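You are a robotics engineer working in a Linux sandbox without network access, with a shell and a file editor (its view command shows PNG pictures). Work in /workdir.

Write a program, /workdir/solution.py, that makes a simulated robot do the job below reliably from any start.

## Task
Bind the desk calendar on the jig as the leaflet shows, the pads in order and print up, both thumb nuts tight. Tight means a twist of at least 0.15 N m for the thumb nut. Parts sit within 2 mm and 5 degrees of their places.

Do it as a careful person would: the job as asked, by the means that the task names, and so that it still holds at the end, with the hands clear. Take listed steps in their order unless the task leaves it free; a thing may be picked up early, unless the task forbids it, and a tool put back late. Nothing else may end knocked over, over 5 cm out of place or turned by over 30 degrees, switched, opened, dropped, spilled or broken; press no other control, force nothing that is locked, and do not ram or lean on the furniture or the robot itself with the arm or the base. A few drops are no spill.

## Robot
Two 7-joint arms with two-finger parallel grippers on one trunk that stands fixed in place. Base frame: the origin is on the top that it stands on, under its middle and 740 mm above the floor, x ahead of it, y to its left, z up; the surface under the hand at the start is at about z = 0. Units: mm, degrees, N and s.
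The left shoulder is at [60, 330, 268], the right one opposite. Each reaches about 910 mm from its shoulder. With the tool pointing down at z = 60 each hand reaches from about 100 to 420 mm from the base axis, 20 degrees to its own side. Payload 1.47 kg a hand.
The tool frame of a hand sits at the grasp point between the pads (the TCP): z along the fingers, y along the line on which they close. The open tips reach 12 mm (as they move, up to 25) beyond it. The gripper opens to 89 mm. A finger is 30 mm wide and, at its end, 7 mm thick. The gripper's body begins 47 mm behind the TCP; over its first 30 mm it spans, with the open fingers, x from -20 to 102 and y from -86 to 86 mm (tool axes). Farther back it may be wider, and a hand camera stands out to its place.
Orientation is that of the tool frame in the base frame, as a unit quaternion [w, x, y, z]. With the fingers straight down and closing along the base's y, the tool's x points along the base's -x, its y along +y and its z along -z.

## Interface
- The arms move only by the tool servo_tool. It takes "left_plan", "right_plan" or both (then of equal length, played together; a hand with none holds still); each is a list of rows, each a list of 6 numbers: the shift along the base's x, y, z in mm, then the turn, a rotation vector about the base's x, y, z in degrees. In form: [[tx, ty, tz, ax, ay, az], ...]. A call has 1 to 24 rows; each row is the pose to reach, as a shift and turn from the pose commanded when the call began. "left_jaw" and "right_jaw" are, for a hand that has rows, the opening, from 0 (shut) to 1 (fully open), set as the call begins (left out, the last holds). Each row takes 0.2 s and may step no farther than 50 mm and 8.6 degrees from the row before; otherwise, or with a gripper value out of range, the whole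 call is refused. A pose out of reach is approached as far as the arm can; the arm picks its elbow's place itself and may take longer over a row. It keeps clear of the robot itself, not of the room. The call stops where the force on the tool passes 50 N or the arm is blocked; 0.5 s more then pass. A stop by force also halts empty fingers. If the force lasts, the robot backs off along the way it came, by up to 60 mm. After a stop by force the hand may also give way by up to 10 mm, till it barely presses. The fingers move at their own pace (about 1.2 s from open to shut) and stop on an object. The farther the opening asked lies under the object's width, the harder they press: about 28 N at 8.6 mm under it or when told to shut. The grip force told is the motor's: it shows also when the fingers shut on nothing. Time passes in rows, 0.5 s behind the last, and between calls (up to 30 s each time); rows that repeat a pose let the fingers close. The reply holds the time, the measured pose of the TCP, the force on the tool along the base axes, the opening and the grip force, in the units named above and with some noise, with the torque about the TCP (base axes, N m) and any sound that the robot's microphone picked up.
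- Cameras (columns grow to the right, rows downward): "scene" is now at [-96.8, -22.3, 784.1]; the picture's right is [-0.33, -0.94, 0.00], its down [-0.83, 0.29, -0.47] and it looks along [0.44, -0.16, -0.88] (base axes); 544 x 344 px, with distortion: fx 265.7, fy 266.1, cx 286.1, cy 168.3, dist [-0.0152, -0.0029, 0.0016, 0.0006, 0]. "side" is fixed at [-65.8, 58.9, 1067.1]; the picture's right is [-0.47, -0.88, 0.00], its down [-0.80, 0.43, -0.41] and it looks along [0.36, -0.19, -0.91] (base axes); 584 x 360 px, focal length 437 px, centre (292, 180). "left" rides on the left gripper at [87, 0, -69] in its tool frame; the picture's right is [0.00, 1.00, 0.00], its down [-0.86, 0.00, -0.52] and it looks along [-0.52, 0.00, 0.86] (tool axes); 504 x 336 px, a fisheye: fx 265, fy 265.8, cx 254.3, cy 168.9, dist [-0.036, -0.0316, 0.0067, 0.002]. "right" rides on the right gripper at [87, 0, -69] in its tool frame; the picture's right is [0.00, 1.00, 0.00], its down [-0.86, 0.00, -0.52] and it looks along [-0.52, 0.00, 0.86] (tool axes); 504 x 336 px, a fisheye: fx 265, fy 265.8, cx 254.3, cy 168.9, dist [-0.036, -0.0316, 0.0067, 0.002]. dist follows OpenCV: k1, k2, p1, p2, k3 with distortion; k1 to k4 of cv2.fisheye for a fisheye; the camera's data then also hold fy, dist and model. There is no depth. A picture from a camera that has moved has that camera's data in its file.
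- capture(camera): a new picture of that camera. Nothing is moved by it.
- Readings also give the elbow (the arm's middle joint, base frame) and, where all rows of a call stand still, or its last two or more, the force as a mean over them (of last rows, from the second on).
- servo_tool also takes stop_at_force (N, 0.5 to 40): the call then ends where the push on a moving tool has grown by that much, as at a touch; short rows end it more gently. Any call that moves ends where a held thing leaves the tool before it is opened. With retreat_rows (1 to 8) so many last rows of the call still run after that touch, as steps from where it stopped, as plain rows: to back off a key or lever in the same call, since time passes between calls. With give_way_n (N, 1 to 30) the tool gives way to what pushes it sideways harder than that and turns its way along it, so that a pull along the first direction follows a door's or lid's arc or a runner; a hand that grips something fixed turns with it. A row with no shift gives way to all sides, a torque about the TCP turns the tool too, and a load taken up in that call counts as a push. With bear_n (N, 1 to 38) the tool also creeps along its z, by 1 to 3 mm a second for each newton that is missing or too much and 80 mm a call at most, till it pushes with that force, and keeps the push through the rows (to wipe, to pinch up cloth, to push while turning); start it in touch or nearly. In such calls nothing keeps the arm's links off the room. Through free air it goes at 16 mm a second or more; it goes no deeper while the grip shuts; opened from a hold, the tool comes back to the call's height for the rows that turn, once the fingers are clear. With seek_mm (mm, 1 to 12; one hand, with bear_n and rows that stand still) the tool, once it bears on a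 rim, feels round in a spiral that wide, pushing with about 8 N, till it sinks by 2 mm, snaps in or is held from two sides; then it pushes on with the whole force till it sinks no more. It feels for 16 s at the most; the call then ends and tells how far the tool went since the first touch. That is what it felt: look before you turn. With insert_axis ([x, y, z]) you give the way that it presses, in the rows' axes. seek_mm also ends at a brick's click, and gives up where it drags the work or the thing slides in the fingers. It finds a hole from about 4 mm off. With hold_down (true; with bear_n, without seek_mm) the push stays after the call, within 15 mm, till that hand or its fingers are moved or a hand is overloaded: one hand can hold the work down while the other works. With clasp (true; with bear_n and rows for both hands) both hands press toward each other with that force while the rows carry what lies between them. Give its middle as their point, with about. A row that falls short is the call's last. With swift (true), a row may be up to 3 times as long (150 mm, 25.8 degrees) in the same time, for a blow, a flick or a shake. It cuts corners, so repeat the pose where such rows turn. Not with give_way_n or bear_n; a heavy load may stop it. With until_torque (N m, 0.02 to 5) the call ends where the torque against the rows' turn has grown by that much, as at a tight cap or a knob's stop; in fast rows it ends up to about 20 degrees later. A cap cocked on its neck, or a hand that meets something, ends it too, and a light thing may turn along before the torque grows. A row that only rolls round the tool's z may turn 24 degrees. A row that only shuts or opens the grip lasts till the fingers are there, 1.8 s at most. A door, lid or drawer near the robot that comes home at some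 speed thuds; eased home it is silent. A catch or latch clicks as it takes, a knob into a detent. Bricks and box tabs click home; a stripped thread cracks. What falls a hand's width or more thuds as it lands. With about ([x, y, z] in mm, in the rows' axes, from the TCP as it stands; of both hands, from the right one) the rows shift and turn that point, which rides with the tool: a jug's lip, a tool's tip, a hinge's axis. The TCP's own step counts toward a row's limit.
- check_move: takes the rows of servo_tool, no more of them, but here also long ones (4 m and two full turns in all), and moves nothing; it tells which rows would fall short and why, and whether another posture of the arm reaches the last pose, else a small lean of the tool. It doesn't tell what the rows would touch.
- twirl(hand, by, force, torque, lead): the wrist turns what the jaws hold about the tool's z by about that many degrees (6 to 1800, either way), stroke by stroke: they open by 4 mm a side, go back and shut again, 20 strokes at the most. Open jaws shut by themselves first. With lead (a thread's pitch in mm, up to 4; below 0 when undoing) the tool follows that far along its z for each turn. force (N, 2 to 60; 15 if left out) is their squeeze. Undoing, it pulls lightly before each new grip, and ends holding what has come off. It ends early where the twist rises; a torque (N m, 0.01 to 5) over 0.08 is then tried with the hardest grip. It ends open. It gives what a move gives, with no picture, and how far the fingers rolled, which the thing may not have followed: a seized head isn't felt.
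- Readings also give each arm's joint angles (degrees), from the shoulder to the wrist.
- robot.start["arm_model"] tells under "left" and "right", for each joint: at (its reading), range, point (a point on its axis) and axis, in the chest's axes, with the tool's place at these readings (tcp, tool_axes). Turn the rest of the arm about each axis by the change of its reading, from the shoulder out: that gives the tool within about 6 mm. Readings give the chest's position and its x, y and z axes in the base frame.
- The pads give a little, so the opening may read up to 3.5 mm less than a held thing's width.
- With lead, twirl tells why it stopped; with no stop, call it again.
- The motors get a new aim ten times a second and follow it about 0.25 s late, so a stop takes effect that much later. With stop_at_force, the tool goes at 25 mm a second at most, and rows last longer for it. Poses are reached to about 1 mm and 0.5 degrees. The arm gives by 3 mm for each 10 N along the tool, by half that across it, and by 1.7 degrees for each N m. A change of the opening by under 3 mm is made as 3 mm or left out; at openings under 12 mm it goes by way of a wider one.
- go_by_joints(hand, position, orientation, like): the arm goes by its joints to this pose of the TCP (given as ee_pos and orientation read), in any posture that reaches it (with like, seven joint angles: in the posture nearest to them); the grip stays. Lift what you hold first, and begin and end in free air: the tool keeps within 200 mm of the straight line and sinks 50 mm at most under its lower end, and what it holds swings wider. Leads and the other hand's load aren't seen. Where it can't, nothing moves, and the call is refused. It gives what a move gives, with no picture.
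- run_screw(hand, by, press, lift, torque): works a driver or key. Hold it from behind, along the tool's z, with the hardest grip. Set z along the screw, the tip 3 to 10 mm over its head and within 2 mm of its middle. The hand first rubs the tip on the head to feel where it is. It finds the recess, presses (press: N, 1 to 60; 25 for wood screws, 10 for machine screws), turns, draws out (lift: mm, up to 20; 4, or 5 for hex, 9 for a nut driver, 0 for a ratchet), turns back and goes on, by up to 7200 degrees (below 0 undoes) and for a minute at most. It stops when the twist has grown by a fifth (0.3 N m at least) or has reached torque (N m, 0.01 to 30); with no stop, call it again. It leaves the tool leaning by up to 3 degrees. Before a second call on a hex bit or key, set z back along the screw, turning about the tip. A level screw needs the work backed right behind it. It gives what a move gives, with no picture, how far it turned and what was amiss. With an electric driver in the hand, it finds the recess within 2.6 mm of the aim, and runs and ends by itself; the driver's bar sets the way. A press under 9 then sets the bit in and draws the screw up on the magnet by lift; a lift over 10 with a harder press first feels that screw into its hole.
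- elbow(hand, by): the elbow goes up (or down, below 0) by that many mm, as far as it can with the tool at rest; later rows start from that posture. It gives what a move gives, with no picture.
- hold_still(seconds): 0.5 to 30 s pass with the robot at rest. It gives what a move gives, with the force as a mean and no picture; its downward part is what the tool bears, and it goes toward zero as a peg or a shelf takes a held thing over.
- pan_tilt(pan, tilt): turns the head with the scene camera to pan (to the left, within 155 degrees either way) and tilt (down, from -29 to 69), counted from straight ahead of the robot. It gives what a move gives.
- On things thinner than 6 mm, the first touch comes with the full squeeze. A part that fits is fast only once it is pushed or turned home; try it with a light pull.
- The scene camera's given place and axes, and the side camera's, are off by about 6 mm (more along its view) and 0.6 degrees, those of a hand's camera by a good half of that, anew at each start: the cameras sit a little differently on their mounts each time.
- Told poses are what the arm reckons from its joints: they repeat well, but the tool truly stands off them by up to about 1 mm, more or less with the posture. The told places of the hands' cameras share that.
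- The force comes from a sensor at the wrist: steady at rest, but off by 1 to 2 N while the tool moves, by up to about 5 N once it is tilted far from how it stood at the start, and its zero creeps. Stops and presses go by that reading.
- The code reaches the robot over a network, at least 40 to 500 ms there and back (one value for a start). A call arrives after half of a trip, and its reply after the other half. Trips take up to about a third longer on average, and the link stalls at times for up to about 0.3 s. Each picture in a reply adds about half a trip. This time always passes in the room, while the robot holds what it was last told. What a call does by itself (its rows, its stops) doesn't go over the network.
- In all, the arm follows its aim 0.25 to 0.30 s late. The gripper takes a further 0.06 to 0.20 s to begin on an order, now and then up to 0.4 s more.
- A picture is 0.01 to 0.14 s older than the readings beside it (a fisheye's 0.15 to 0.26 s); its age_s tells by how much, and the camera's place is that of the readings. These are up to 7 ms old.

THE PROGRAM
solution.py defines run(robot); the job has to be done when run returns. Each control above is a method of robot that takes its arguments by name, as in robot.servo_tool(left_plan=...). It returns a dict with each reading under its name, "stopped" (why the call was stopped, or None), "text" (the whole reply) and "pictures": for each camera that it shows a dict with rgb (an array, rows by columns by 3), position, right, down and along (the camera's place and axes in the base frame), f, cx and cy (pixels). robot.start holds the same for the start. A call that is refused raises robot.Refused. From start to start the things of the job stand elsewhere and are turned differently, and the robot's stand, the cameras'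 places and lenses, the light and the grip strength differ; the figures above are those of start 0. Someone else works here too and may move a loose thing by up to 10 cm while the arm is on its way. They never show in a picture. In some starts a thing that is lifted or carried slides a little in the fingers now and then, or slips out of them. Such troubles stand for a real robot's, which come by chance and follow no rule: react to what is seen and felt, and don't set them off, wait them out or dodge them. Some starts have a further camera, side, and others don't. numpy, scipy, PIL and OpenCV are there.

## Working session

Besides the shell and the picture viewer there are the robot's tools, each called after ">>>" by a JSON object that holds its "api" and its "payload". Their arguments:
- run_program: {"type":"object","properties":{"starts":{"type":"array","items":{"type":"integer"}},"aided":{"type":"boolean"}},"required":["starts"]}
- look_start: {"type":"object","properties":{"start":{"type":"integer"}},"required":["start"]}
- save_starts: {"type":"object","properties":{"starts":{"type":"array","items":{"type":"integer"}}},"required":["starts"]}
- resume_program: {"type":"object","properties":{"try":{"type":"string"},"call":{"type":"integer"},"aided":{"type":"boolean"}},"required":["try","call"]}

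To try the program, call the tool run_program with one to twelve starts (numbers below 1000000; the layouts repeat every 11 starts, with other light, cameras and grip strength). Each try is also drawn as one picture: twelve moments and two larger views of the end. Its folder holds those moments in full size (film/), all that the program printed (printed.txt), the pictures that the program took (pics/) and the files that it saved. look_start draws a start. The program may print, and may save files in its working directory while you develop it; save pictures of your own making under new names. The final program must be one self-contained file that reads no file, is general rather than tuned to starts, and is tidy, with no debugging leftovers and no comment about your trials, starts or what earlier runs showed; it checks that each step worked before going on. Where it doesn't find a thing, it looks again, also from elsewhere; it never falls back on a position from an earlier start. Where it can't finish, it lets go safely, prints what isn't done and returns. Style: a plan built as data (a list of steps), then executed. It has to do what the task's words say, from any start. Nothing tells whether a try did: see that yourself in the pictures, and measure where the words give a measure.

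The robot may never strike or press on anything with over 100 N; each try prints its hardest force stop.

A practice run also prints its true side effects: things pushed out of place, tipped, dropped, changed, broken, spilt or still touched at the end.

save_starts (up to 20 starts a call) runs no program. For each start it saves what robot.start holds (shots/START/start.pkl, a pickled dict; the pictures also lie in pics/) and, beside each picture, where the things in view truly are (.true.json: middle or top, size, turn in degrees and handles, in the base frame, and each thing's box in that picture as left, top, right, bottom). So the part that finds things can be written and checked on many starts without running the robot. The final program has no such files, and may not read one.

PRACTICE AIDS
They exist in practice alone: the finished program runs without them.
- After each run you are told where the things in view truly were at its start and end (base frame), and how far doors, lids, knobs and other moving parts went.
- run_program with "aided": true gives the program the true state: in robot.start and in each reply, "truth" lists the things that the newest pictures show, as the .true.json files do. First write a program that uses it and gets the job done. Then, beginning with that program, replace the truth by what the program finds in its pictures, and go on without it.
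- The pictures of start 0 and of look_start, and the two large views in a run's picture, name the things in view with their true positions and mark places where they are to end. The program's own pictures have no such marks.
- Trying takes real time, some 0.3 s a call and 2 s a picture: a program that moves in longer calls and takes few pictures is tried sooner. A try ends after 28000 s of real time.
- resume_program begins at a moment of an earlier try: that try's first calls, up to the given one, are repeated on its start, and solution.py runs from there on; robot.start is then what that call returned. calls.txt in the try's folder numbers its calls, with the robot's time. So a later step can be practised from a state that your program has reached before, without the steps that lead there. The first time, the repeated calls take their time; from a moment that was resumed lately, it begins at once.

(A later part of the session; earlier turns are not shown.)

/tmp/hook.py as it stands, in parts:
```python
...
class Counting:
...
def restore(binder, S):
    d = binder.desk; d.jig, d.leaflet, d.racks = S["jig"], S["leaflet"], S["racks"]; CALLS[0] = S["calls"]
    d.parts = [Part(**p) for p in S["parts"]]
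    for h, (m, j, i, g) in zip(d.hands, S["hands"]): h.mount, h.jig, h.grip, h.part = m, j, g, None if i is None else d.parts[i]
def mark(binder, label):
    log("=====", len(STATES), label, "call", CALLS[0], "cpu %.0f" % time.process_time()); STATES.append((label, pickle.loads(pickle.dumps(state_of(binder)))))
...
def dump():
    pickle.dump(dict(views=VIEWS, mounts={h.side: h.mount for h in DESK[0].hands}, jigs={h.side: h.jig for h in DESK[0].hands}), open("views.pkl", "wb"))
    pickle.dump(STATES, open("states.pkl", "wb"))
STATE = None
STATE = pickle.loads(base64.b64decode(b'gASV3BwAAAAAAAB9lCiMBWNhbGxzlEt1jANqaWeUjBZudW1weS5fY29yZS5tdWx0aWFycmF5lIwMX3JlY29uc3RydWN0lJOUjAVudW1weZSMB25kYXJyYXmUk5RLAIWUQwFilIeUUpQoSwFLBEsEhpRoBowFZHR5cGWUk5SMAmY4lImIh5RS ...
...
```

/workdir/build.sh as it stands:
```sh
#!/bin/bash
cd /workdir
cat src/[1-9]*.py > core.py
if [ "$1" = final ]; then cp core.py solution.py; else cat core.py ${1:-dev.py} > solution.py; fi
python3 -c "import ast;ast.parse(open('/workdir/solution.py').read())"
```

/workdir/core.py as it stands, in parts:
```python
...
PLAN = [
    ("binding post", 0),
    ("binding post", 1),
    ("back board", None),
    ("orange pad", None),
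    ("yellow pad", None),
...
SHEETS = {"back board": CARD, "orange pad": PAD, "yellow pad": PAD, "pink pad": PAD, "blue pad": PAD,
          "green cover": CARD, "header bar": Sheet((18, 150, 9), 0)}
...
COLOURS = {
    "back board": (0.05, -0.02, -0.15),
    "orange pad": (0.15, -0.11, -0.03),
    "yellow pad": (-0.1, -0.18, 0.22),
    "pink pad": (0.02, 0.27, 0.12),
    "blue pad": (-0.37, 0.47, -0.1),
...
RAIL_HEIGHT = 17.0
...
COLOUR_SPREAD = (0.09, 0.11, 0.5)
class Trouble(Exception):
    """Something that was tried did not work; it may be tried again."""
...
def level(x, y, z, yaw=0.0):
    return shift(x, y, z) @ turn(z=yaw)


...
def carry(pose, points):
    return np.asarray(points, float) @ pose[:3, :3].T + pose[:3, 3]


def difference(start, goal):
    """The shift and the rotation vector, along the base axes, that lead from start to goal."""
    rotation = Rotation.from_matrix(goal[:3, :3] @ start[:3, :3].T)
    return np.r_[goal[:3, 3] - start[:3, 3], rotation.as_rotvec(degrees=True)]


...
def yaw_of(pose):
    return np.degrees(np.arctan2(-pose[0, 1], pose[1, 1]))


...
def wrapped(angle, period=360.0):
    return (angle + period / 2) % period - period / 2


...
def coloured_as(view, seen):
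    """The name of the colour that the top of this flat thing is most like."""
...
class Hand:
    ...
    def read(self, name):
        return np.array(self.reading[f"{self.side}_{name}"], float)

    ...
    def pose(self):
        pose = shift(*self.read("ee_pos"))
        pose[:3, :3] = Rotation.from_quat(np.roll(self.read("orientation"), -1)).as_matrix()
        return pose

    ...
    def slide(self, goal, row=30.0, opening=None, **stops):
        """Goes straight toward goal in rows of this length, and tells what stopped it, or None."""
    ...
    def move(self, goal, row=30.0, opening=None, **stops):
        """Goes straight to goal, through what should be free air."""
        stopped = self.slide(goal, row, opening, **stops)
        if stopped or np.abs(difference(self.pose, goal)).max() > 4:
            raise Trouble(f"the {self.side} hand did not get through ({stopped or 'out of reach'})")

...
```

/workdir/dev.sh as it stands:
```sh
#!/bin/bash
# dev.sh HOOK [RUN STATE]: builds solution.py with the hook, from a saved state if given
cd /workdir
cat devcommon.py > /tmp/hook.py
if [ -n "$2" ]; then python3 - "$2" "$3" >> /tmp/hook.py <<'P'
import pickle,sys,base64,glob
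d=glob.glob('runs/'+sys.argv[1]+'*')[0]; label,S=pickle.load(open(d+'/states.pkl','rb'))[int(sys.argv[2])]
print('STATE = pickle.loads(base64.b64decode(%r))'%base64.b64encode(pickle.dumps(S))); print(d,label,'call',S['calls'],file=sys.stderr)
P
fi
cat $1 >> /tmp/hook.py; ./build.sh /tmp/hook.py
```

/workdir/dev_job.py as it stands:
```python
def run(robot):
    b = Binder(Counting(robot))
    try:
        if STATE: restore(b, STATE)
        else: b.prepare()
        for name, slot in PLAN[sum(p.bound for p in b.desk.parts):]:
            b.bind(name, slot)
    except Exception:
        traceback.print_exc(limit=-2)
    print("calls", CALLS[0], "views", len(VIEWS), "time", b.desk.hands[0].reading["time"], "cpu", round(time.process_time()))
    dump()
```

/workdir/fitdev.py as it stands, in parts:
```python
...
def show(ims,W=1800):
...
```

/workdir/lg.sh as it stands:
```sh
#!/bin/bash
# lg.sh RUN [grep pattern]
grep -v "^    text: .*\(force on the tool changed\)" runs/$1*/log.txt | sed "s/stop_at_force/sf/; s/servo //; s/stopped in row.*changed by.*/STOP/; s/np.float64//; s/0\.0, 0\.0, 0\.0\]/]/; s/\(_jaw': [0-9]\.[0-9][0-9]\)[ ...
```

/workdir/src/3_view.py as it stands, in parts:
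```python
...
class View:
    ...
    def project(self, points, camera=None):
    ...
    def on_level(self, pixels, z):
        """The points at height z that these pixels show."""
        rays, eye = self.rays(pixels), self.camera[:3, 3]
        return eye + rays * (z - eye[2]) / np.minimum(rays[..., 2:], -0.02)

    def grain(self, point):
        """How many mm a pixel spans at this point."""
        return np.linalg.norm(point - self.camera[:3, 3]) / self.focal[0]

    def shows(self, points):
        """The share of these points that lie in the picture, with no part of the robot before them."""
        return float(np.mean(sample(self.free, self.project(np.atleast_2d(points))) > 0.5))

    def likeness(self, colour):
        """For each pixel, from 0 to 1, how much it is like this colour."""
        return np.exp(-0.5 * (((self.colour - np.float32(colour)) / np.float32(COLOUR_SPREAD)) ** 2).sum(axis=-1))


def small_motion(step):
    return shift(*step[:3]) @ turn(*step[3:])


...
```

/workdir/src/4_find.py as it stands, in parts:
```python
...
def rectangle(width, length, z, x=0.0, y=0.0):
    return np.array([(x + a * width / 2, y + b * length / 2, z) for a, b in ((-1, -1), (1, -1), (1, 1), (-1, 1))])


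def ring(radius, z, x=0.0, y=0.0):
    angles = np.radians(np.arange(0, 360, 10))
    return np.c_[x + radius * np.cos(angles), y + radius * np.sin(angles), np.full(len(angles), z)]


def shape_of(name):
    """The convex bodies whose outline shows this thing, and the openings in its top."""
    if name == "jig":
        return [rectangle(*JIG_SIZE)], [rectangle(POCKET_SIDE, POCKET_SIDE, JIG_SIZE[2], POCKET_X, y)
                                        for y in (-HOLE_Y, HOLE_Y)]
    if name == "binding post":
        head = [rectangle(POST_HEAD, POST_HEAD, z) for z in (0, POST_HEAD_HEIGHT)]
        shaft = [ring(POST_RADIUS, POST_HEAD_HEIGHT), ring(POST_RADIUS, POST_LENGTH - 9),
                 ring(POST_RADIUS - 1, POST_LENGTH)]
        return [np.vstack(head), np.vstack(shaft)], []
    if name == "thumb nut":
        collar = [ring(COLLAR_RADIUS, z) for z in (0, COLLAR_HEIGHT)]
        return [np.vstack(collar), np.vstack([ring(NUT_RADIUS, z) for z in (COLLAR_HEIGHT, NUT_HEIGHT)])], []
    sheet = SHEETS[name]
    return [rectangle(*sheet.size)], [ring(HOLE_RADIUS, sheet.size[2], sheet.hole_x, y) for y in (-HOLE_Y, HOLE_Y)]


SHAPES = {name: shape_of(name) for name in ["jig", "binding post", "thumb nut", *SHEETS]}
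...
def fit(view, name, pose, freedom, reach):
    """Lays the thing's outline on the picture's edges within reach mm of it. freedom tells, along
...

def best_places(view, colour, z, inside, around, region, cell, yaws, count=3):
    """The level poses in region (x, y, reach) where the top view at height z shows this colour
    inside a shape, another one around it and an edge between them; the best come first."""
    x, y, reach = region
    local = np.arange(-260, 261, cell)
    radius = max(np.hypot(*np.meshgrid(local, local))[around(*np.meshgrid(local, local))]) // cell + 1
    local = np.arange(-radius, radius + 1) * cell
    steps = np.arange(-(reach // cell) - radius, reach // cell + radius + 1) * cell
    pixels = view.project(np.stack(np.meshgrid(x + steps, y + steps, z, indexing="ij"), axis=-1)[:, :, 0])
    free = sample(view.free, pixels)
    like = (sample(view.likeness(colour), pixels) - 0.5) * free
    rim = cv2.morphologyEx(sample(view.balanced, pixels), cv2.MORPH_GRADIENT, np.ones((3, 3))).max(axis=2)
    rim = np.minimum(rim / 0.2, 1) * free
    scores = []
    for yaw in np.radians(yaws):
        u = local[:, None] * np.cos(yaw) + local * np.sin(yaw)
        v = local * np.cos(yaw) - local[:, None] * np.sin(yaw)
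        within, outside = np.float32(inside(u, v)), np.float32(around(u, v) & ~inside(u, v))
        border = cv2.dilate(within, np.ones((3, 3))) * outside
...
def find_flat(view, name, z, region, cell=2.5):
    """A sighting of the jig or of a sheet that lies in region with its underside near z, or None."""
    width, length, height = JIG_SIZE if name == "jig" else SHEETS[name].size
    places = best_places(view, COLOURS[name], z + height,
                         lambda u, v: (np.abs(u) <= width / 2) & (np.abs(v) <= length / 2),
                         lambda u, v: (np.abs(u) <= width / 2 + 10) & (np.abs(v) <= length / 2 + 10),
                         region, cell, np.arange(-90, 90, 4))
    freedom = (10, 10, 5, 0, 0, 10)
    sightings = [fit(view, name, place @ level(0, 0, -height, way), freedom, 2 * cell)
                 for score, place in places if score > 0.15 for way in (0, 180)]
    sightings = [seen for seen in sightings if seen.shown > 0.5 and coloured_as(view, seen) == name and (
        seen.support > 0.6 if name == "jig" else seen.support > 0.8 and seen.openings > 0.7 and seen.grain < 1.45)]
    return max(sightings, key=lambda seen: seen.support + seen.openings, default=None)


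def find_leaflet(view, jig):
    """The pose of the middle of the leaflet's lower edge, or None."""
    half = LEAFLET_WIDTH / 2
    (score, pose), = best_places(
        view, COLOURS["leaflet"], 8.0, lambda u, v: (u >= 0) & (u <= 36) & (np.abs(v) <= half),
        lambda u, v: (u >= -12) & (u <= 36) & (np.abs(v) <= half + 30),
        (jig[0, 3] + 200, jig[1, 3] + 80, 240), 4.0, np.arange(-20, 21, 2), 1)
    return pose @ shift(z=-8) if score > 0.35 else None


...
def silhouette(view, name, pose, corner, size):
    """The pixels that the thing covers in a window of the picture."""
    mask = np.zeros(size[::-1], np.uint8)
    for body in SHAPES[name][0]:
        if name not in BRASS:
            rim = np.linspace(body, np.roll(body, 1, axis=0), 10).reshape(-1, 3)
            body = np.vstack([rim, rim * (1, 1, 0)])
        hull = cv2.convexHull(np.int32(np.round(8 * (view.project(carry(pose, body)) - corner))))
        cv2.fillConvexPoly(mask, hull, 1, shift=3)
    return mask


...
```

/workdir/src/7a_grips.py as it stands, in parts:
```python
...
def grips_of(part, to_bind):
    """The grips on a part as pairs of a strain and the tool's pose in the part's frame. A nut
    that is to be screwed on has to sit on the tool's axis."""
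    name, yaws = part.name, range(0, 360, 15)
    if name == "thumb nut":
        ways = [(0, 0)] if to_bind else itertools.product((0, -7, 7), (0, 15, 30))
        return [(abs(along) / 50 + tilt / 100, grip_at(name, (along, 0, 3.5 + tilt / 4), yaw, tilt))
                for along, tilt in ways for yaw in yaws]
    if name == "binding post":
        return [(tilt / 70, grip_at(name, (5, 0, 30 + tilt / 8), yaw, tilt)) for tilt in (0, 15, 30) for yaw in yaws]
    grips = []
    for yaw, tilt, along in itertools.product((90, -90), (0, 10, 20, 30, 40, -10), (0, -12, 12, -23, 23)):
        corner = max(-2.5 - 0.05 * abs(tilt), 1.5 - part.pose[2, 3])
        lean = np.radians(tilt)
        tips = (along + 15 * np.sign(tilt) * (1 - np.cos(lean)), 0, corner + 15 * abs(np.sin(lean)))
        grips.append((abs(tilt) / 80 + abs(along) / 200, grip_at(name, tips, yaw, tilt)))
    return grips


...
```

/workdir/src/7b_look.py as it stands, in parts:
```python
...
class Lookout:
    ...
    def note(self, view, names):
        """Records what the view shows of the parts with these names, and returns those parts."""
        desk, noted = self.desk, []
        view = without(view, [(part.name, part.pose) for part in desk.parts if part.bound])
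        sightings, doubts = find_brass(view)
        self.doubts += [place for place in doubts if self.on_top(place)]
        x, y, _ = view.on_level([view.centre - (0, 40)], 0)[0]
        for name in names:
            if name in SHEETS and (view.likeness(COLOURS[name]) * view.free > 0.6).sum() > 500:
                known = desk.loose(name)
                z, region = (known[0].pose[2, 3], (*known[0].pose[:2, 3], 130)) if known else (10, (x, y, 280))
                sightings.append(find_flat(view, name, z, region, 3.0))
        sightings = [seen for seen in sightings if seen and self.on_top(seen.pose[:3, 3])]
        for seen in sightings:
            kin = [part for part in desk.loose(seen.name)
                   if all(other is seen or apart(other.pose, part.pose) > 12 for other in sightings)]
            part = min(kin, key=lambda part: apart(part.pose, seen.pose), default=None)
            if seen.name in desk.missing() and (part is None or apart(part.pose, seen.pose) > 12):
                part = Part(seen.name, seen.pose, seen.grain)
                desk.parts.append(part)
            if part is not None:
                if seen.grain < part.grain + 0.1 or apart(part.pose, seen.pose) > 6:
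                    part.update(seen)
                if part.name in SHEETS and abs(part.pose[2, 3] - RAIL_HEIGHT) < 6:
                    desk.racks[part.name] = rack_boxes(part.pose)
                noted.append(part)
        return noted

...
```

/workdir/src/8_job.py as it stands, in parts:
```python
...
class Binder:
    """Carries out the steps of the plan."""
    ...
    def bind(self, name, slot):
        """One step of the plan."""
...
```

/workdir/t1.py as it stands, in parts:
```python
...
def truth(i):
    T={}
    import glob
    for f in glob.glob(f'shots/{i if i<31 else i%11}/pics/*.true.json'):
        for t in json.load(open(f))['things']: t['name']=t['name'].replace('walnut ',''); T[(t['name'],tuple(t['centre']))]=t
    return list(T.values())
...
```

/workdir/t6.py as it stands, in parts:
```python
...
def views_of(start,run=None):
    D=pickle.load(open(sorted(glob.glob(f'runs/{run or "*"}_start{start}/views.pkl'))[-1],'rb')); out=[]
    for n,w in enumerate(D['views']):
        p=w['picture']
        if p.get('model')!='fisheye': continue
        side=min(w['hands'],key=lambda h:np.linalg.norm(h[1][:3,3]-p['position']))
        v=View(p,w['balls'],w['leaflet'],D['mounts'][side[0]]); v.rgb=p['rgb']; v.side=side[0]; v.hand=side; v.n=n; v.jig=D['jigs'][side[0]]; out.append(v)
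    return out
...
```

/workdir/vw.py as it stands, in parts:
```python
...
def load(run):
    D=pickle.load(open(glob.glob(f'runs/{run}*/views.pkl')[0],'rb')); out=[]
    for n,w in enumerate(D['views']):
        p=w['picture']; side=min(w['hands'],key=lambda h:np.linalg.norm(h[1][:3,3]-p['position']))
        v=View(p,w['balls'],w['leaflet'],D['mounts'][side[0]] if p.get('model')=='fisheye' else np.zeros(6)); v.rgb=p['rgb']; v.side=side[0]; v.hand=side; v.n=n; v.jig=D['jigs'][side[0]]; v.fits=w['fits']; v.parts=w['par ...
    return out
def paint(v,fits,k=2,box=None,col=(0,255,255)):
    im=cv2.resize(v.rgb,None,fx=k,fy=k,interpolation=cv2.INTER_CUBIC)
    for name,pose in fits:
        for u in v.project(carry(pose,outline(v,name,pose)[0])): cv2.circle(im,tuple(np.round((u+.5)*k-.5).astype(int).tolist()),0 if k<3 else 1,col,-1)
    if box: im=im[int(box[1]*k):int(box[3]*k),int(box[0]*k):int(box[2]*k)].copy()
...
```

```bash
cd /workdir && python3 - <<'E'
s=open('src/3_view.py').read()
a=s.index('    def likeness('); b=s.index('def small_motion')
s=s[:a]+'''    def likeness(self, name):
        """For each pixel, from 0 to 1, how much it has this thing's colour. Walnut has the desk's
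        hue, but in any shade it is darker and bluer."""
        offset = (self.colour - np.float32(COLOURS[name])) / np.float32(COLOUR_SPREAD)
        if name == "header bar":
            return np.exp(-0.1 * offset[..., 0] ** 4) * np.clip(self.colour @ np.float32([0, 2, -1]), 0, 1)
        return np.exp(-0.5 * (offset ** 2).sum(axis=-1))


'''+s[b:]
open('src/3_view.py','w').write(s)
s=open('src/4_find.py').read()
s=s.replace("view.likeness(COLOURS[name])","view.likeness(name)").replace("def best_places(view, colour, z,","def best_places(view, name, z,").replace("view.likeness(colour)","view.likeness(name)")
s=s.replace("shows this colour\n    inside a shape","shows this thing's\n    colour inside a shape").replace("best_places(view, COLOURS[name],","best_places(view, name,").replace('view, COLOURS["leaflet"],','view, "leaflet",')
s=s.replace('''def find_leaflet''','''def rested(view, seen):
    """The sighting of a sheet, set down on the desk or on the rails if it lies about that high."""
    for floor in (0.0, RAIL_HEIGHT):
        if abs(seen.pose[2, 3] - floor) < 7:
            top = carry(seen.pose, [(0, 0, SHEETS[seen.name].size[2])])
            place = view.on_level(view.project(top), top[0, 2] - seen.pose[2, 3] + floor)[0]
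            return fit(view, seen.name, level(*place[:2], floor, yaw_of(seen.pose)), (5, 5, 0.3, 0, 0, 3), 2.0)
    return seen


def find_leaflet''')
open('src/4_find.py','w').write(s)
s=open('src/7b_look.py').read()
s=s.replace("view.likeness(COLOURS[name]) * view.free > 0.6","view.likeness(name) * view.free > 0.5")
s=s.replace('''                sightings.append(find_flat(view, name, z, region, 3.0))
''','''                seen = find_flat(view, name, z, region, 3.0)
                sightings.append(seen and rested(view, seen))
''')
open('src/7b_look.py','w').write(s)
E
./build.sh final; cat > t12.py <<'E'
from vw import *
from t6 import views_of
import time
name='header bar'; E=[]; miss=[]; T=0
for st,V in [(s,views_of(s)) for s in (14,12,13,16,18,21)]+[(0,load('010')[1:]),(0,load('013'))]:
    t=[t for t in truth(st) if t['name']==name][0]; P=level(*t['centre'][:2],0,t['yaw']+90)
    for v in V:
        if v.shows(carry(P,np.vstack([SHAPES[name][0][0],ring(9,5)])))<.99 or v.grain(P[:3,3])>1.35 or v.hand[4]: continue
        x,y,_=v.on_level([v.centre-(0,40)],0)[0]
        s=find_flat(v,name,10,(x,y,280),3.0)
        if s is None: miss.append((st,v.n)); continue
        s=rested(v,s); e=difference(P,s.pose)[[0,1,2,5]]; e[3]=wrapped(e[3],180); E.append(np.r_[e,s.support,s.openings])
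E=np.array(E); print(len(E),miss,E.mean(0),E.std(0),abs(E).max(0),E.min(0))
E
python3 t12.py
```

```text
16 [(14, 1), (14, 2), (14, 10), (14, 19), (12, 1), (12, 2), (12, 4), (12, 6), (12, 13), (12, 14), (12, 20), (13, 7), (16, 7), (16, 9), (18, 1), (18, 2), (18, 3), (18, 7), (18, 8), (18, 13), (18, 16), (18, 21), (21, 3), (21, 15), (0, 3), (0, 9), (0, 11), (0, 13), (0, 16)] [ 0.56  0.77 -0.04 -0.04  0.98  0.96] [1.16 1.11 0.09 0.33 0.04 0.05] [2.46 2.35 0.3  0.55 1.   1.  ] [-1.79 -1.92 -0.3  -0.5   0.85  0.88]
```

```bash
cd /workdir && cat > t13.py <<'E'
from vw import *
from t6 import views_of
name='header bar'; ims=[]
for st,n in ((14,1),(14,2),(12,2),(12,4),(18,2),(18,8),(21,3),(16,7)):
    v={v.n:v for v in views_of(st)}[n]; t=[t for t in truth(st) if t['name']==name][0]; P=level(*t['centre'][:2],0,t['yaw']+90)
    x,y,_=v.on_level([v.centre-(0,40)],0)[0]
    B=best_places(v,name,19,lambda u,v:(abs(u)<=9)&(abs(v)<=75),lambda u,v:(abs(u)<=19)&(abs(v)<=85),(x,y,280),3,np.arange(-90,90,4))
    print(st,n,P[:2,3],end=' ')
    for sc,p in B:
        s=fit(v,name,p@level(0,0,-9,0),(10,10,5,0,0,10),6); print('|',round(sc,2),s.pose[:3,3].round(),np.round([s.shown,s.support,s.openings],2),(coloured_as(v,s) or '')[:4],end=' ')
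    print(); ims+=[cv2.resize(v.rgb,None,fx=.7,fy=.7),cv2.resize(np.uint8(np.dstack([v.likeness(name)*255*(.5+.5*v.free)]*3)),None,fx=.7,fy=.7)]
show(ims,1500)
E
python3 t13.py
```

```text
14 1 [310.  41.] | 0.72 [306.  39.   4.] [1.   0.99 0.67] head | 0.56 [274.  29.   7.] [1.   0.72 0.29] head | 0.54 [326.  45.  10.] [1.   0.79 0.21] head 
14 2 [310.  41.] | 0.74 [291.  19.  24.] [1.   0.86 0.28] head | 0.59 [261.   9.  25.] [1.   0.77 0.22] head | 0.53 [318.  28.  24.] [1.   0.71 0.08] head 
12 2 [354.  -1.] | 0.77 [330. -24.  20.] [1.   0.74 0.24] head | 0.58 [316. -53.  24.] [1.   0.7  0.15] head | 0.52 [340.   5.  24.] [0.81 0.8  0.42] head 
12 4 [354.  -1.] | 0.76 [350. -13.   6.] [1.   0.85 0.58] head | 0.61 [335. -46.   2.] [1.   0.71 0.21] head | 0.54 [361.  14.   8.] [0.78 0.87 0.42] head 
18 2 [ 449. -124.] | 0.72 [ 435. -132.   21.] [1.   0.84 0.27] head | 0.58 [ 404. -125.   21.] [1.   0.76 0.21] head | 0.48 [ 460. -137.   19.] [0.83 0.85 0.21] head 
18 8 [ 449. -124.] | 0.7 [ 440. -119.    7.] [1.   0.78 0.22] head | 0.58 [ 408. -111.   11.] [1.   0.54 0.35] head | 0.53 [ 467. -126.    4.] [0.99 0.83 0.12] head 
21 3 [ 230. -134.] | 0.72 [ 232. -134.    2.] [1.   0.77 0.92] head | 0.58 [ 235. -109.   12.] [1.   0.61 0.29] head | 0.53 [ 231. -167.   12.] [1.   0.64 0.21] head 
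16 7 [194. -22.] | 0.72 [199. -30.   8.] [1.   0.97 0.54] head | 0.53 [233. -40.  12.] [1.   0.79 0.5 ] head | 0.52 [ 317. -177.   10.] [1.   0.63 0.29] head 
```

View /tmp/m.png

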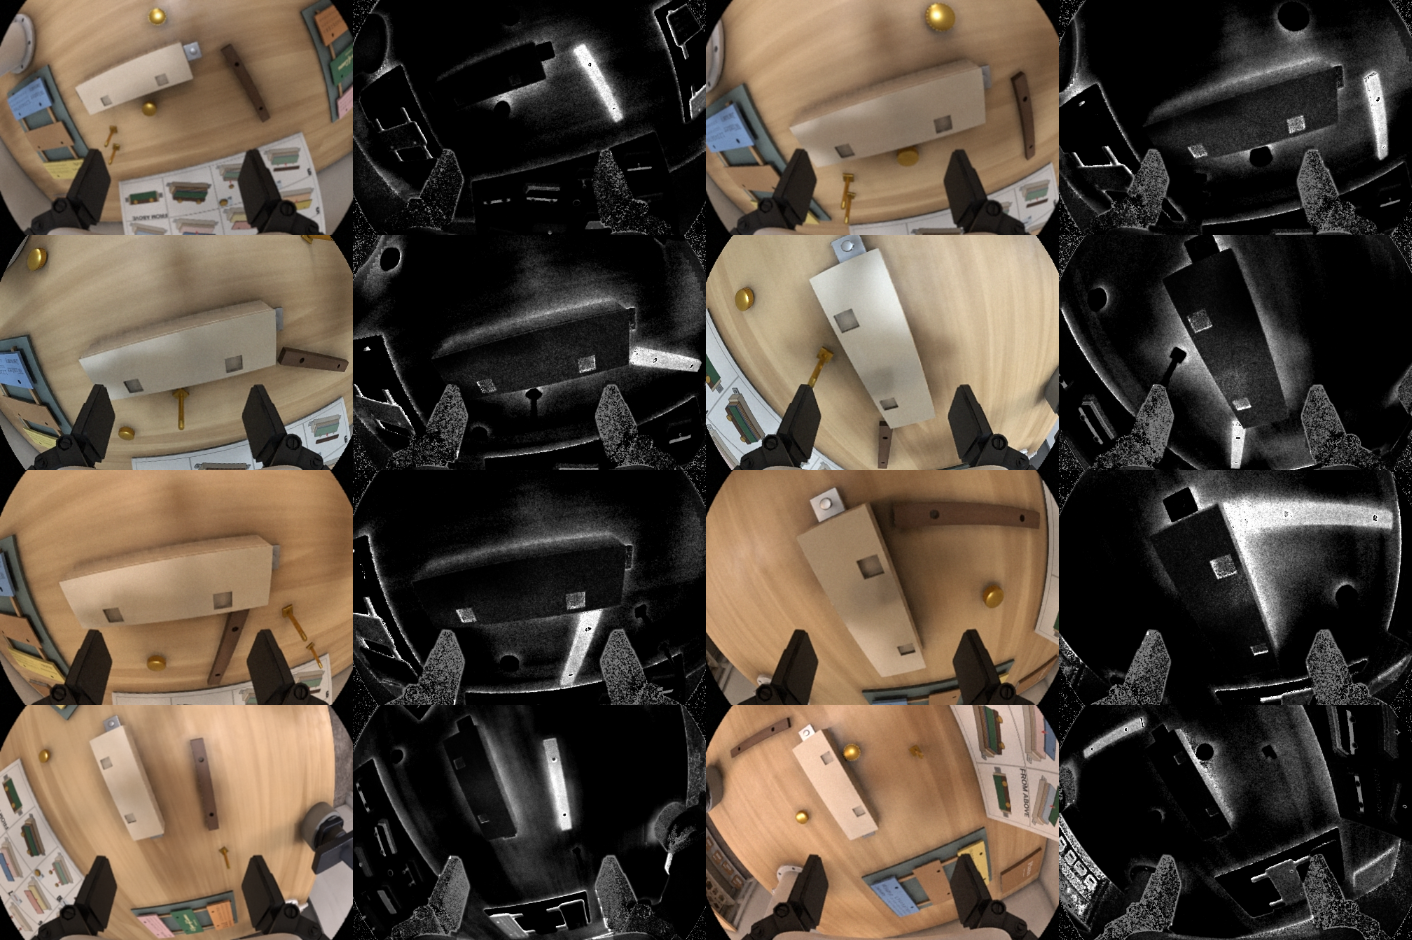

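```bash
cd /workdir && python3 - <<'E'
s=open('src/4_find.py').read()
s=s.replace('''    return [rectangle(*sheet.size)], [ring(HOLE''','''    levels = (sheet.size[2], 0) if name == "header bar" else (sheet.size[2],)
    body = np.vstack([rectangle(*sheet.size[:2], z) for z in levels])
    return [body], [ring(HOLE''')
s=s.replace("np.linspace(body, np.roll(body, 1, axis=0), 10).reshape(-1, 3)","np.linspace(body, body[:, None], 10).reshape(-1, 3)")
open('src/4_find.py','w').write(s)
s=open('src/3_view.py').read()
s=s.replace("np.float32([0, 2, -1])","np.float32([0, 1.6, -0.8])")
open('src/3_view.py','w').write(s)
s=open('src/7b_look.py').read()
s=s.replace('''                z, region = (known[0].pose[2, 3], (*known[0].pose[:2, 3], 130)) if known else (10, (x, y, 280))
''','''                z = known[0].pose[2, 3] if known else 0 if name == "header bar" else 10
                region = (*known[0].pose[:2, 3], 130) if known else (x, y, 280)
''')
open('src/7b_look.py','w').write(s)
E
./build.sh final; sed -i 's/find_flat(v,name,10,/find_flat(v,name,0,/' t12.py; python3 t12.py; ./dev.sh dev_job.py 013 12
```

```text
41 [(18, 8), (21, 3), (21, 15), (0, 13)] [ 0.19  0.67 -0.1   0.11  0.98  0.96] [1.34 1.08 0.12 0.34 0.04 0.06] [2.76 3.47 0.51 0.73 1.   1.  ] [-2.69 -3.47 -0.51 -0.39  0.85  0.73]runs/013_start0 ('bind', 'header bar', None) call 262
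```

>>> {"api": "resume_program", "payload": {"try": "013_start0", "call": 262}}

```text
start 0: the program ran to its end; ended at 484 s after 7 calls; force stops 0; side effects: none; picture: runs/014_start0/film.png
truly, at the start (base frame, mm): back board middle [345.0, -456.0, 19.0], turned -83.0 degrees; orange pad middle [241.0, 215.0, 20.0], turned -91.0 degrees; yellow pad middle [437.0, -444.0, 20.0], turned -83.0 degrees; pink pad middle [427.0, 212.0, 20.0], turned -91.0 degrees; blue pad middle [252.0, -467.0, 20.0], turned -83.0 degrees; green cover middle [334.0, 214.0, 19.0], turned -91.0 degrees; walnut header bar middle [205.0, -90.0, 5.0], turned -87.0 degrees; binding post middle [384.0, -262.0, 25.0], turned -76.0 degrees; binding post middle [393.0, -104.0, 25.0], turned 145.0 degrees; thumb nut middle [114.0, -30.0, 7.0], turned 180.0 degrees; thumb nut middle [275.0, 21.0, 7.0], turned -56.0 degrees; leaflet middle [591.0, -110.0, 133.0], turned -90.0 degrees; pad board middle [345.0, -456.0, 9.0], turned -83.0 degrees; pad board middle [334.0, 214.0, 9.0], turned -91.0 degrees; pocket notebook middle [597.0, -580.0, 6.0], turned -86.0 degrees
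truly, at the end (base frame, mm): back board middle [282.0, -174.0, 31.0], turned -89.0 degrees; orange pad middle [282.0, -175.0, 36.0], turned -90.0 degrees; yellow pad middle [282.0, -175.0, 42.0], turned -90.0 degrees; pink pad middle [282.0, -175.0, 48.0], turned -90.0 degrees; blue pad middle [282.0, -175.0, 54.0], turned -90.0 degrees; green cover middle [282.0, -175.0, 58.0], turned -89.0 degrees; walnut header bar middle [205.0, -90.0, 5.0], turned -87.0 degrees; binding post middle [300.0, -220.0, 51.0], turned -90.0 degrees; binding post middle [300.0, -130.0, 51.0], turned 90.0 degrees; thumb nut middle [114.0, -30.0, 7.0], turned 180.0 degrees; thumb nut middle [275.0, 21.0, 7.0], turned -56.0 degrees; pad board middle [345.0, -456.0, 9.0], turned -83.0 degrees; pad board middle [334.0, 214.0, 9.0], turned -91.0 degrees; pocket notebook middle [597.0, -580.0, 6.0], turned -86.0 degrees; leaflet middle [591.0, -110.0, 133.0], turned -90.0 degrees
Traceback (most recent call last):
  File "solution.py", line 1342, in take
    hand.move(tool, 4.0, stop_at_force=6.0)
    ~~~~~~~~~^^^^^^^^^^^^^^^^^^^^^^^^^^^^^^
  File "solution.py", line 779, in move
    raise Trouble(f"the {self.side} hand did not get through ({stopped or 'out of reach'})")
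<run_path>.Trouble: the left hand did not get through (stopped in row 8 (left hand): the force on the tool changed by as much as was asked; the commanded pose now lies on the row's line, as far along as the tool got)
calls 269 views 2 time 484.2 cpu 4
```

```bash
cd /workdir && ./lg.sh 014; grep -n "tip" /workdir/runs/003_start0/printed.txt | head
```

```text
===== 0 ('bind', 'header bar', None) call 262 cpu 1
    choose header bar (207.6 -91.7 4.0 | 0.0 0.0 -177.2) ('left', (0.88), '(206.5 -68.7 26.6 | 0.0 -0.0 92.8)', [-45.0, -28.0, 0.0, 143.0, 0.0, 65.0, -0.0])
263 474s l (3, [0.0, 0.0, 25.8, ])  -> (281.9 -173.0 150.1 | 0.1 -0.1 90.6) F [-0.2, 0.7, -0.1] M [-0.1, -0.03, 0.0] o 70.7 
264 476s go_by l   -> (206.2 -69.0 150.3 | 0.0 0.0 92.5) F [-0.1, 0.7, -0.3] M [-0.1, -0.02, 0.0] o 70.7 
265 capture {'camera': 'left'} view 0
    fit rested header bar (205.1 -88.1 0.0 | 0.0 0.0 -177.3) d [-0.01 -0.04  0.05  0.    0.    0.01] shown 1.00 sup 0.81 open 0.88 miss 0.47
    seen thumb nut (114.6 -29.2 0.0 | 0.0 0.0 0.0) grain 0.99 sup 0.97
    seen header bar (205.1 -88.1 0.0 | 0.0 0.0 -177.3) grain 0.83 sup 0.81
266 479s l (6, [-2.2, 3.9, -92.6, 0.0, 0.0, 0.2]) {'left_jaw': 0.37} -> (204.2 -64.8 57.8 | 0.1 -0.1 93.0) F [-0.4, 0.7, -0.1] M [-0.11, -0.05, 0.0] o 32.6 
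267 capture {'camera': 'left'} view 1
    seen thumb nut (115.5 -30.4 0.2 | 0.0 0.0 0.0) grain 0.72 sup 1.00
    fit locate header bar (205.1 -87.8 -0.1 | 0.0 0.0 -177.3) d [-0.01  0.34 -0.1   0.    0.    0.05] shown 0.89 sup 0.79 open 0.81 miss 0.49
    seen header bar (205.1 -87.8 -0.1 | 0.0 0.0 -177.3) grain 0.50 sup 0.79
268 482s l (3, [-0.2, 0.0, -10.2, -0.1, -0.1, -0.3])  -> (204.0 -64.8 47.2 | 0.1 -0.1 93.0) F [-0.2, 0.8, -0.2] M [-0.11, -0.03, 0.0] o 32.6 
269 484s l (8, [-0.0, 0.0, -24.6, -0.1, -0.1, -0.3]) {'sf': 6.0} -> (204.3 -64.8 24.7 | 0.0 0.0 92.5) F [-0.3, 0.4, 0.6] M [-0.08, -0.05, -0.01] o 32.6 STOP
!!! TROUBLE the left hand did not get through (STOP
```

```bash
cd /workdir && python3 - <<'E'
from vw import *
V=load('014'); ims=[]
for v in V:
    name,pose=[f for f in v.fits if f[0]=='header bar'][-1]
    s=fit(v,name,pose,(5,5,.3,0,0,3),2)
    u=v.project(carry(pose,np.vstack(SHAPES[name][0]))); lo=np.maximum(u.min(0)-12,0).astype(int); hi=(u.max(0)+12).astype(int); k=4
    im=paint(v,[(name,pose)],k,col=(255,0,0))
    for p in s.pixels: cv2.circle(im,tuple(np.round((p+.5)*k-.5).astype(int).tolist()),1,(0,255,255),-1)
    ims.append(np.rot90(im[lo[1]*k:hi[1]*k,lo[0]*k:hi[0]*k]))
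show(ims,1400)
E
```

```text
(no output)
```

View /tmp/m.png

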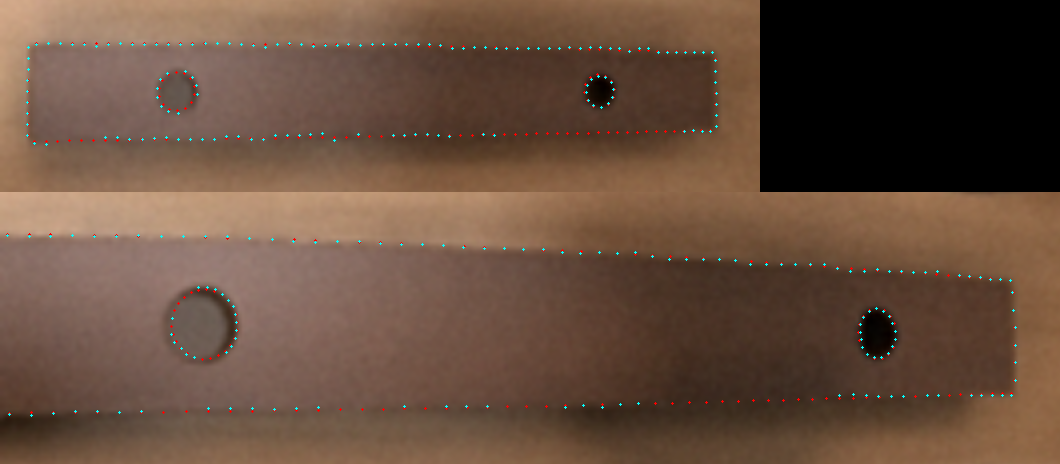

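```bash
cd /workdir && python3 - <<'E'
s=open('src/4_find.py').read()
s=s.replace('''    sightings = [seen for seen in sightings if seen.shown > 0.5 and coloured_as(view, seen) == name and (
        seen.support > 0.6 if name == "jig" else seen.support > 0.8 and seen.openings > 0.7 and seen.grain < 1.45)]
''','''    support, openings, grain = {"jig": (0.6, -1, 9), "header bar": (0.7, 0.65, 1.45)}.get(name, (0.8, 0.7, 1.45))
    sightings = [seen for seen in sightings if seen.shown > 0.5 and seen.support > support
                 and seen.openings > openings and seen.grain < grain and coloured_as(view, seen) == name]
''')
open('src/4_find.py','w').write(s)
s=open('src/7a_grips.py').read()
s=s.replace("corner = max(-2.5 - 0.05 * abs(tilt), 1.5 - part.pose[2, 3])","corner = -2.5 - 0.05 * abs(tilt) if part.pose[2, 3] > 8 else SHEETS[name].size[2] / 2 - 1.5")
open('src/7a_grips.py','w').write(s)
s=open('src/8_job.py').read()
s=s.replace('''        hand.move(tool, 4.0, stop_at_force=6.0)
''','''        if hand.slide(tool, 4.0, stop_at_force=6.0) and hand.pose[2, 3] > tool[2, 3] + 2.5:
            raise Trouble(f"the fingers met something on their way to the {name}")
''')
open('src/8_job.py','w').write(s)
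E
cat > dev_nut.py <<'E'
def screw_on(self, hand, seat):
    mark(self, "nut")
    raise Trouble("stop")
Binder.screw_on = screw_on
def run(robot):
    b = Binder(Counting(robot)); restore(b, STATE)
    for p in b.desk.parts:
        if p.name == "header bar": p.pose[2, 3] = 0
    try:
        for name, slot in PLAN[sum(p.bound for p in b.desk.parts):]: b.bind(name, slot)
    except Exception:
        traceback.print_exc(limit=-2)
    dump()
E
./dev.sh dev_nut.py 013 12
```

```text
runs/013_start0 ('bind', 'header bar', None) call 262
```

>>> {"api": "resume_program", "payload": {"try": "013_start0", "call": 262}}

```text
start 0: the program ran to its end; ended at 530 s after 36 calls; force stops 0; side effects: calendar nut1 is still touched; picture: runs/015_start0/film.png
truly, at the start (base frame, mm): back board middle [345.0, -456.0, 19.0], turned -83.0 degrees; orange pad middle [241.0, 215.0, 20.0], turned -91.0 degrees; yellow pad middle [437.0, -444.0, 20.0], turned -83.0 degrees; pink pad middle [427.0, 212.0, 20.0], turned -91.0 degrees; blue pad middle [252.0, -467.0, 20.0], turned -83.0 degrees; green cover middle [334.0, 214.0, 19.0], turned -91.0 degrees; walnut header bar middle [205.0, -90.0, 5.0], turned -87.0 degrees; binding post middle [384.0, -262.0, 25.0], turned -76.0 degrees; binding post middle [393.0, -104.0, 25.0], turned 145.0 degrees; thumb nut middle [114.0, -30.0, 7.0], turned 180.0 degrees; thumb nut middle [275.0, 21.0, 7.0], turned -56.0 degrees; leaflet middle [591.0, -110.0, 133.0], turned -90.0 degrees; pad board middle [345.0, -456.0, 9.0], turned -83.0 degrees; pad board middle [334.0, 214.0, 9.0], turned -91.0 degrees; pocket notebook middle [597.0, -580.0, 6.0], turned -86.0 degrees
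truly, at the end (base frame, mm): back board middle [282.0, -175.0, 31.0], turned -89.0 degrees; orange pad middle [282.0, -175.0, 36.0], turned -90.0 degrees; yellow pad middle [282.0, -175.0, 42.0], turned -90.0 degrees; pink pad middle [282.0, -175.0, 48.0], turned -90.0 degrees; blue pad middle [282.0, -175.0, 54.0], turned -90.0 degrees; green cover middle [282.0, -175.0, 58.0], turned -89.0 degrees; walnut header bar middle [300.0, -175.0, 64.0], turned -90.0 degrees; binding post middle [300.0, -220.0, 51.0], turned -90.0 degrees; binding post middle [300.0, -130.0, 51.0], turned 90.0 degrees; thumb nut middle [114.0, -30.0, 7.0], turned 180.0 degrees; thumb nut middle [302.0, -127.0, 128.0], turned 34.0 degrees; pad board middle [345.0, -456.0, 9.0], turned -83.0 degrees; leaflet middle [591.0, -110.0, 133.0], turned -90.0 degrees; pad board middle [334.0, 214.0, 9.0], turned -91.0 degrees; pocket notebook middle [597.0, -580.0, 6.0], turned -86.0 degrees
Traceback (most recent call last):
  File "solution.py", line 1319, in bind
    {"binding post": self.set_post, "thumb nut": self.screw_on}.get(name, self.thread)(hand, seat)
    ~~~~~~~~~~~~~~~~~~~~~~~~~~~~~~~~~~~~~~~~~~~~~~~~~~~~~~~~~~~~~~~~~~~~~~~~~~~~~~~~~~^^^^^^^^^^^^
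  File "solution.py", line 1480, in screw_on
    raise Trouble("stop")
<run_path>.Trouble: stop
```

```bash
cd /workdir && ./lg.sh 015 "=====|STOP|fit|TROUBLE|choose|seen"; python3 vw.py 015 2 130,0,380,336 3 4 5 7 8 9
```

```text
===== 0 ('bind', 'header bar', None) call 262 cpu 1
    choose header bar (207.6 -91.7 0.0 | 0.0 0.0 -177.2) ('left', (0.88), '(206.5 -68.7 28.1 | 0.0 -0.0 92.8)', [-45.0, -28.0, 0.0, 143.0, 0.0, 65.0, -0.0])
    fit rested header bar (205.1 -88.3 -0.1 | 0.0 0.0 2.7) d [ 0.    0.03 -0.07  0.    0.    0.01] shown 1.00 sup 0.84 open 0.85 miss 0.43
    seen thumb nut (114.7 -29.5 0.0 | 0.0 0.0 0.0) grain 0.99 sup 1.00
    seen header bar (205.1 -88.3 -0.1 | 0.0 0.0 -177.3) grain 0.83 sup 0.84
    fit rested header bar (205.3 -87.7 -0.1 | 0.0 0.0 2.7) d [-0.08  0.58 -0.09  0.    0.    0.  ] shown 0.89 sup 0.78 open 0.74 miss 0.53
    seen thumb nut (115.6 -30.1 0.1 | 0.0 0.0 0.0) grain 0.74 sup 1.00
    seen header bar (205.3 -87.7 -0.1 | 0.0 0.0 -177.3) grain 0.52 sup 0.78
    fit inspect header bar (206.2 -88.3 25.7 | 0.3 -0.0 -177.1) d [ 0.47 -0.32  0.21 -0.28  0.01  0.24] shown 0.51 sup 1.00 open 0.78 miss 0.33
    fit inspect header bar (299.9 -172.8 121.5 | -0.2 0.2 -179.9) d [ 0.01  0.23 -0.2   0.35 -0.04  0.03] shown 0.50 sup 0.94 open 0.78 miss 0.39
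===== 1 ('thread',) call 275 cpu 3
    fit inspect header bar (301.8 -173.8 87.4 | -0.3 -0.1 -179.9) d [ 0.59 -0.11 -0.43  0.12  0.05  0.01] shown 0.51 sup 0.94 open 0.74 miss 0.40
    fit bind header bar (300.2 -173.7 60.0 | -0.4 -0.1 179.5) d [-0.24 -0.42 -0.02  0.43  0.05 -0.47] shown 0.90 sup 0.94 open 0.66 miss 0.37
===== 2 ('bind', 'thumb nut', 0) call 285 cpu 3
    choose thumb nut (276.3 20.2 0.1 | 0.0 0.0 0.0) ('left', (1.0), '(276.3 20.2 28.6 | 0.0 -0.0 0.0)', [-45.0, -28.0, 0.0, 143.0, 0.0, 65.0, -0.0])
    seen thumb nut (275.1 22.2 -0.1 | 0.0 0.0 0.0) grain 0.86 sup 1.00
    seen thumb nut (274.0 22.2 -0.1 | 0.0 0.0 0.0) grain 0.56 sup 0.99
    fit inspect thumb nut (273.2 23.6 24.8 | -0.3 0.3 -0.0) d [-0.29  0.86 -0.25 -0.29  0.29  0.  ] shown 0.61 sup 0.96 open 0.00 miss 0.29
    fit inspect thumb nut (302.3 -127.9 121.2 | 0.1 0.1 90.2) d [ 1.46  0.89  0.04 -0.07  0.09 -0.  ] shown 0.55 sup 1.00 open 0.00 miss 0.19
===== 3 nut call 298 cpu 5
!!! TROUBLE stop
```

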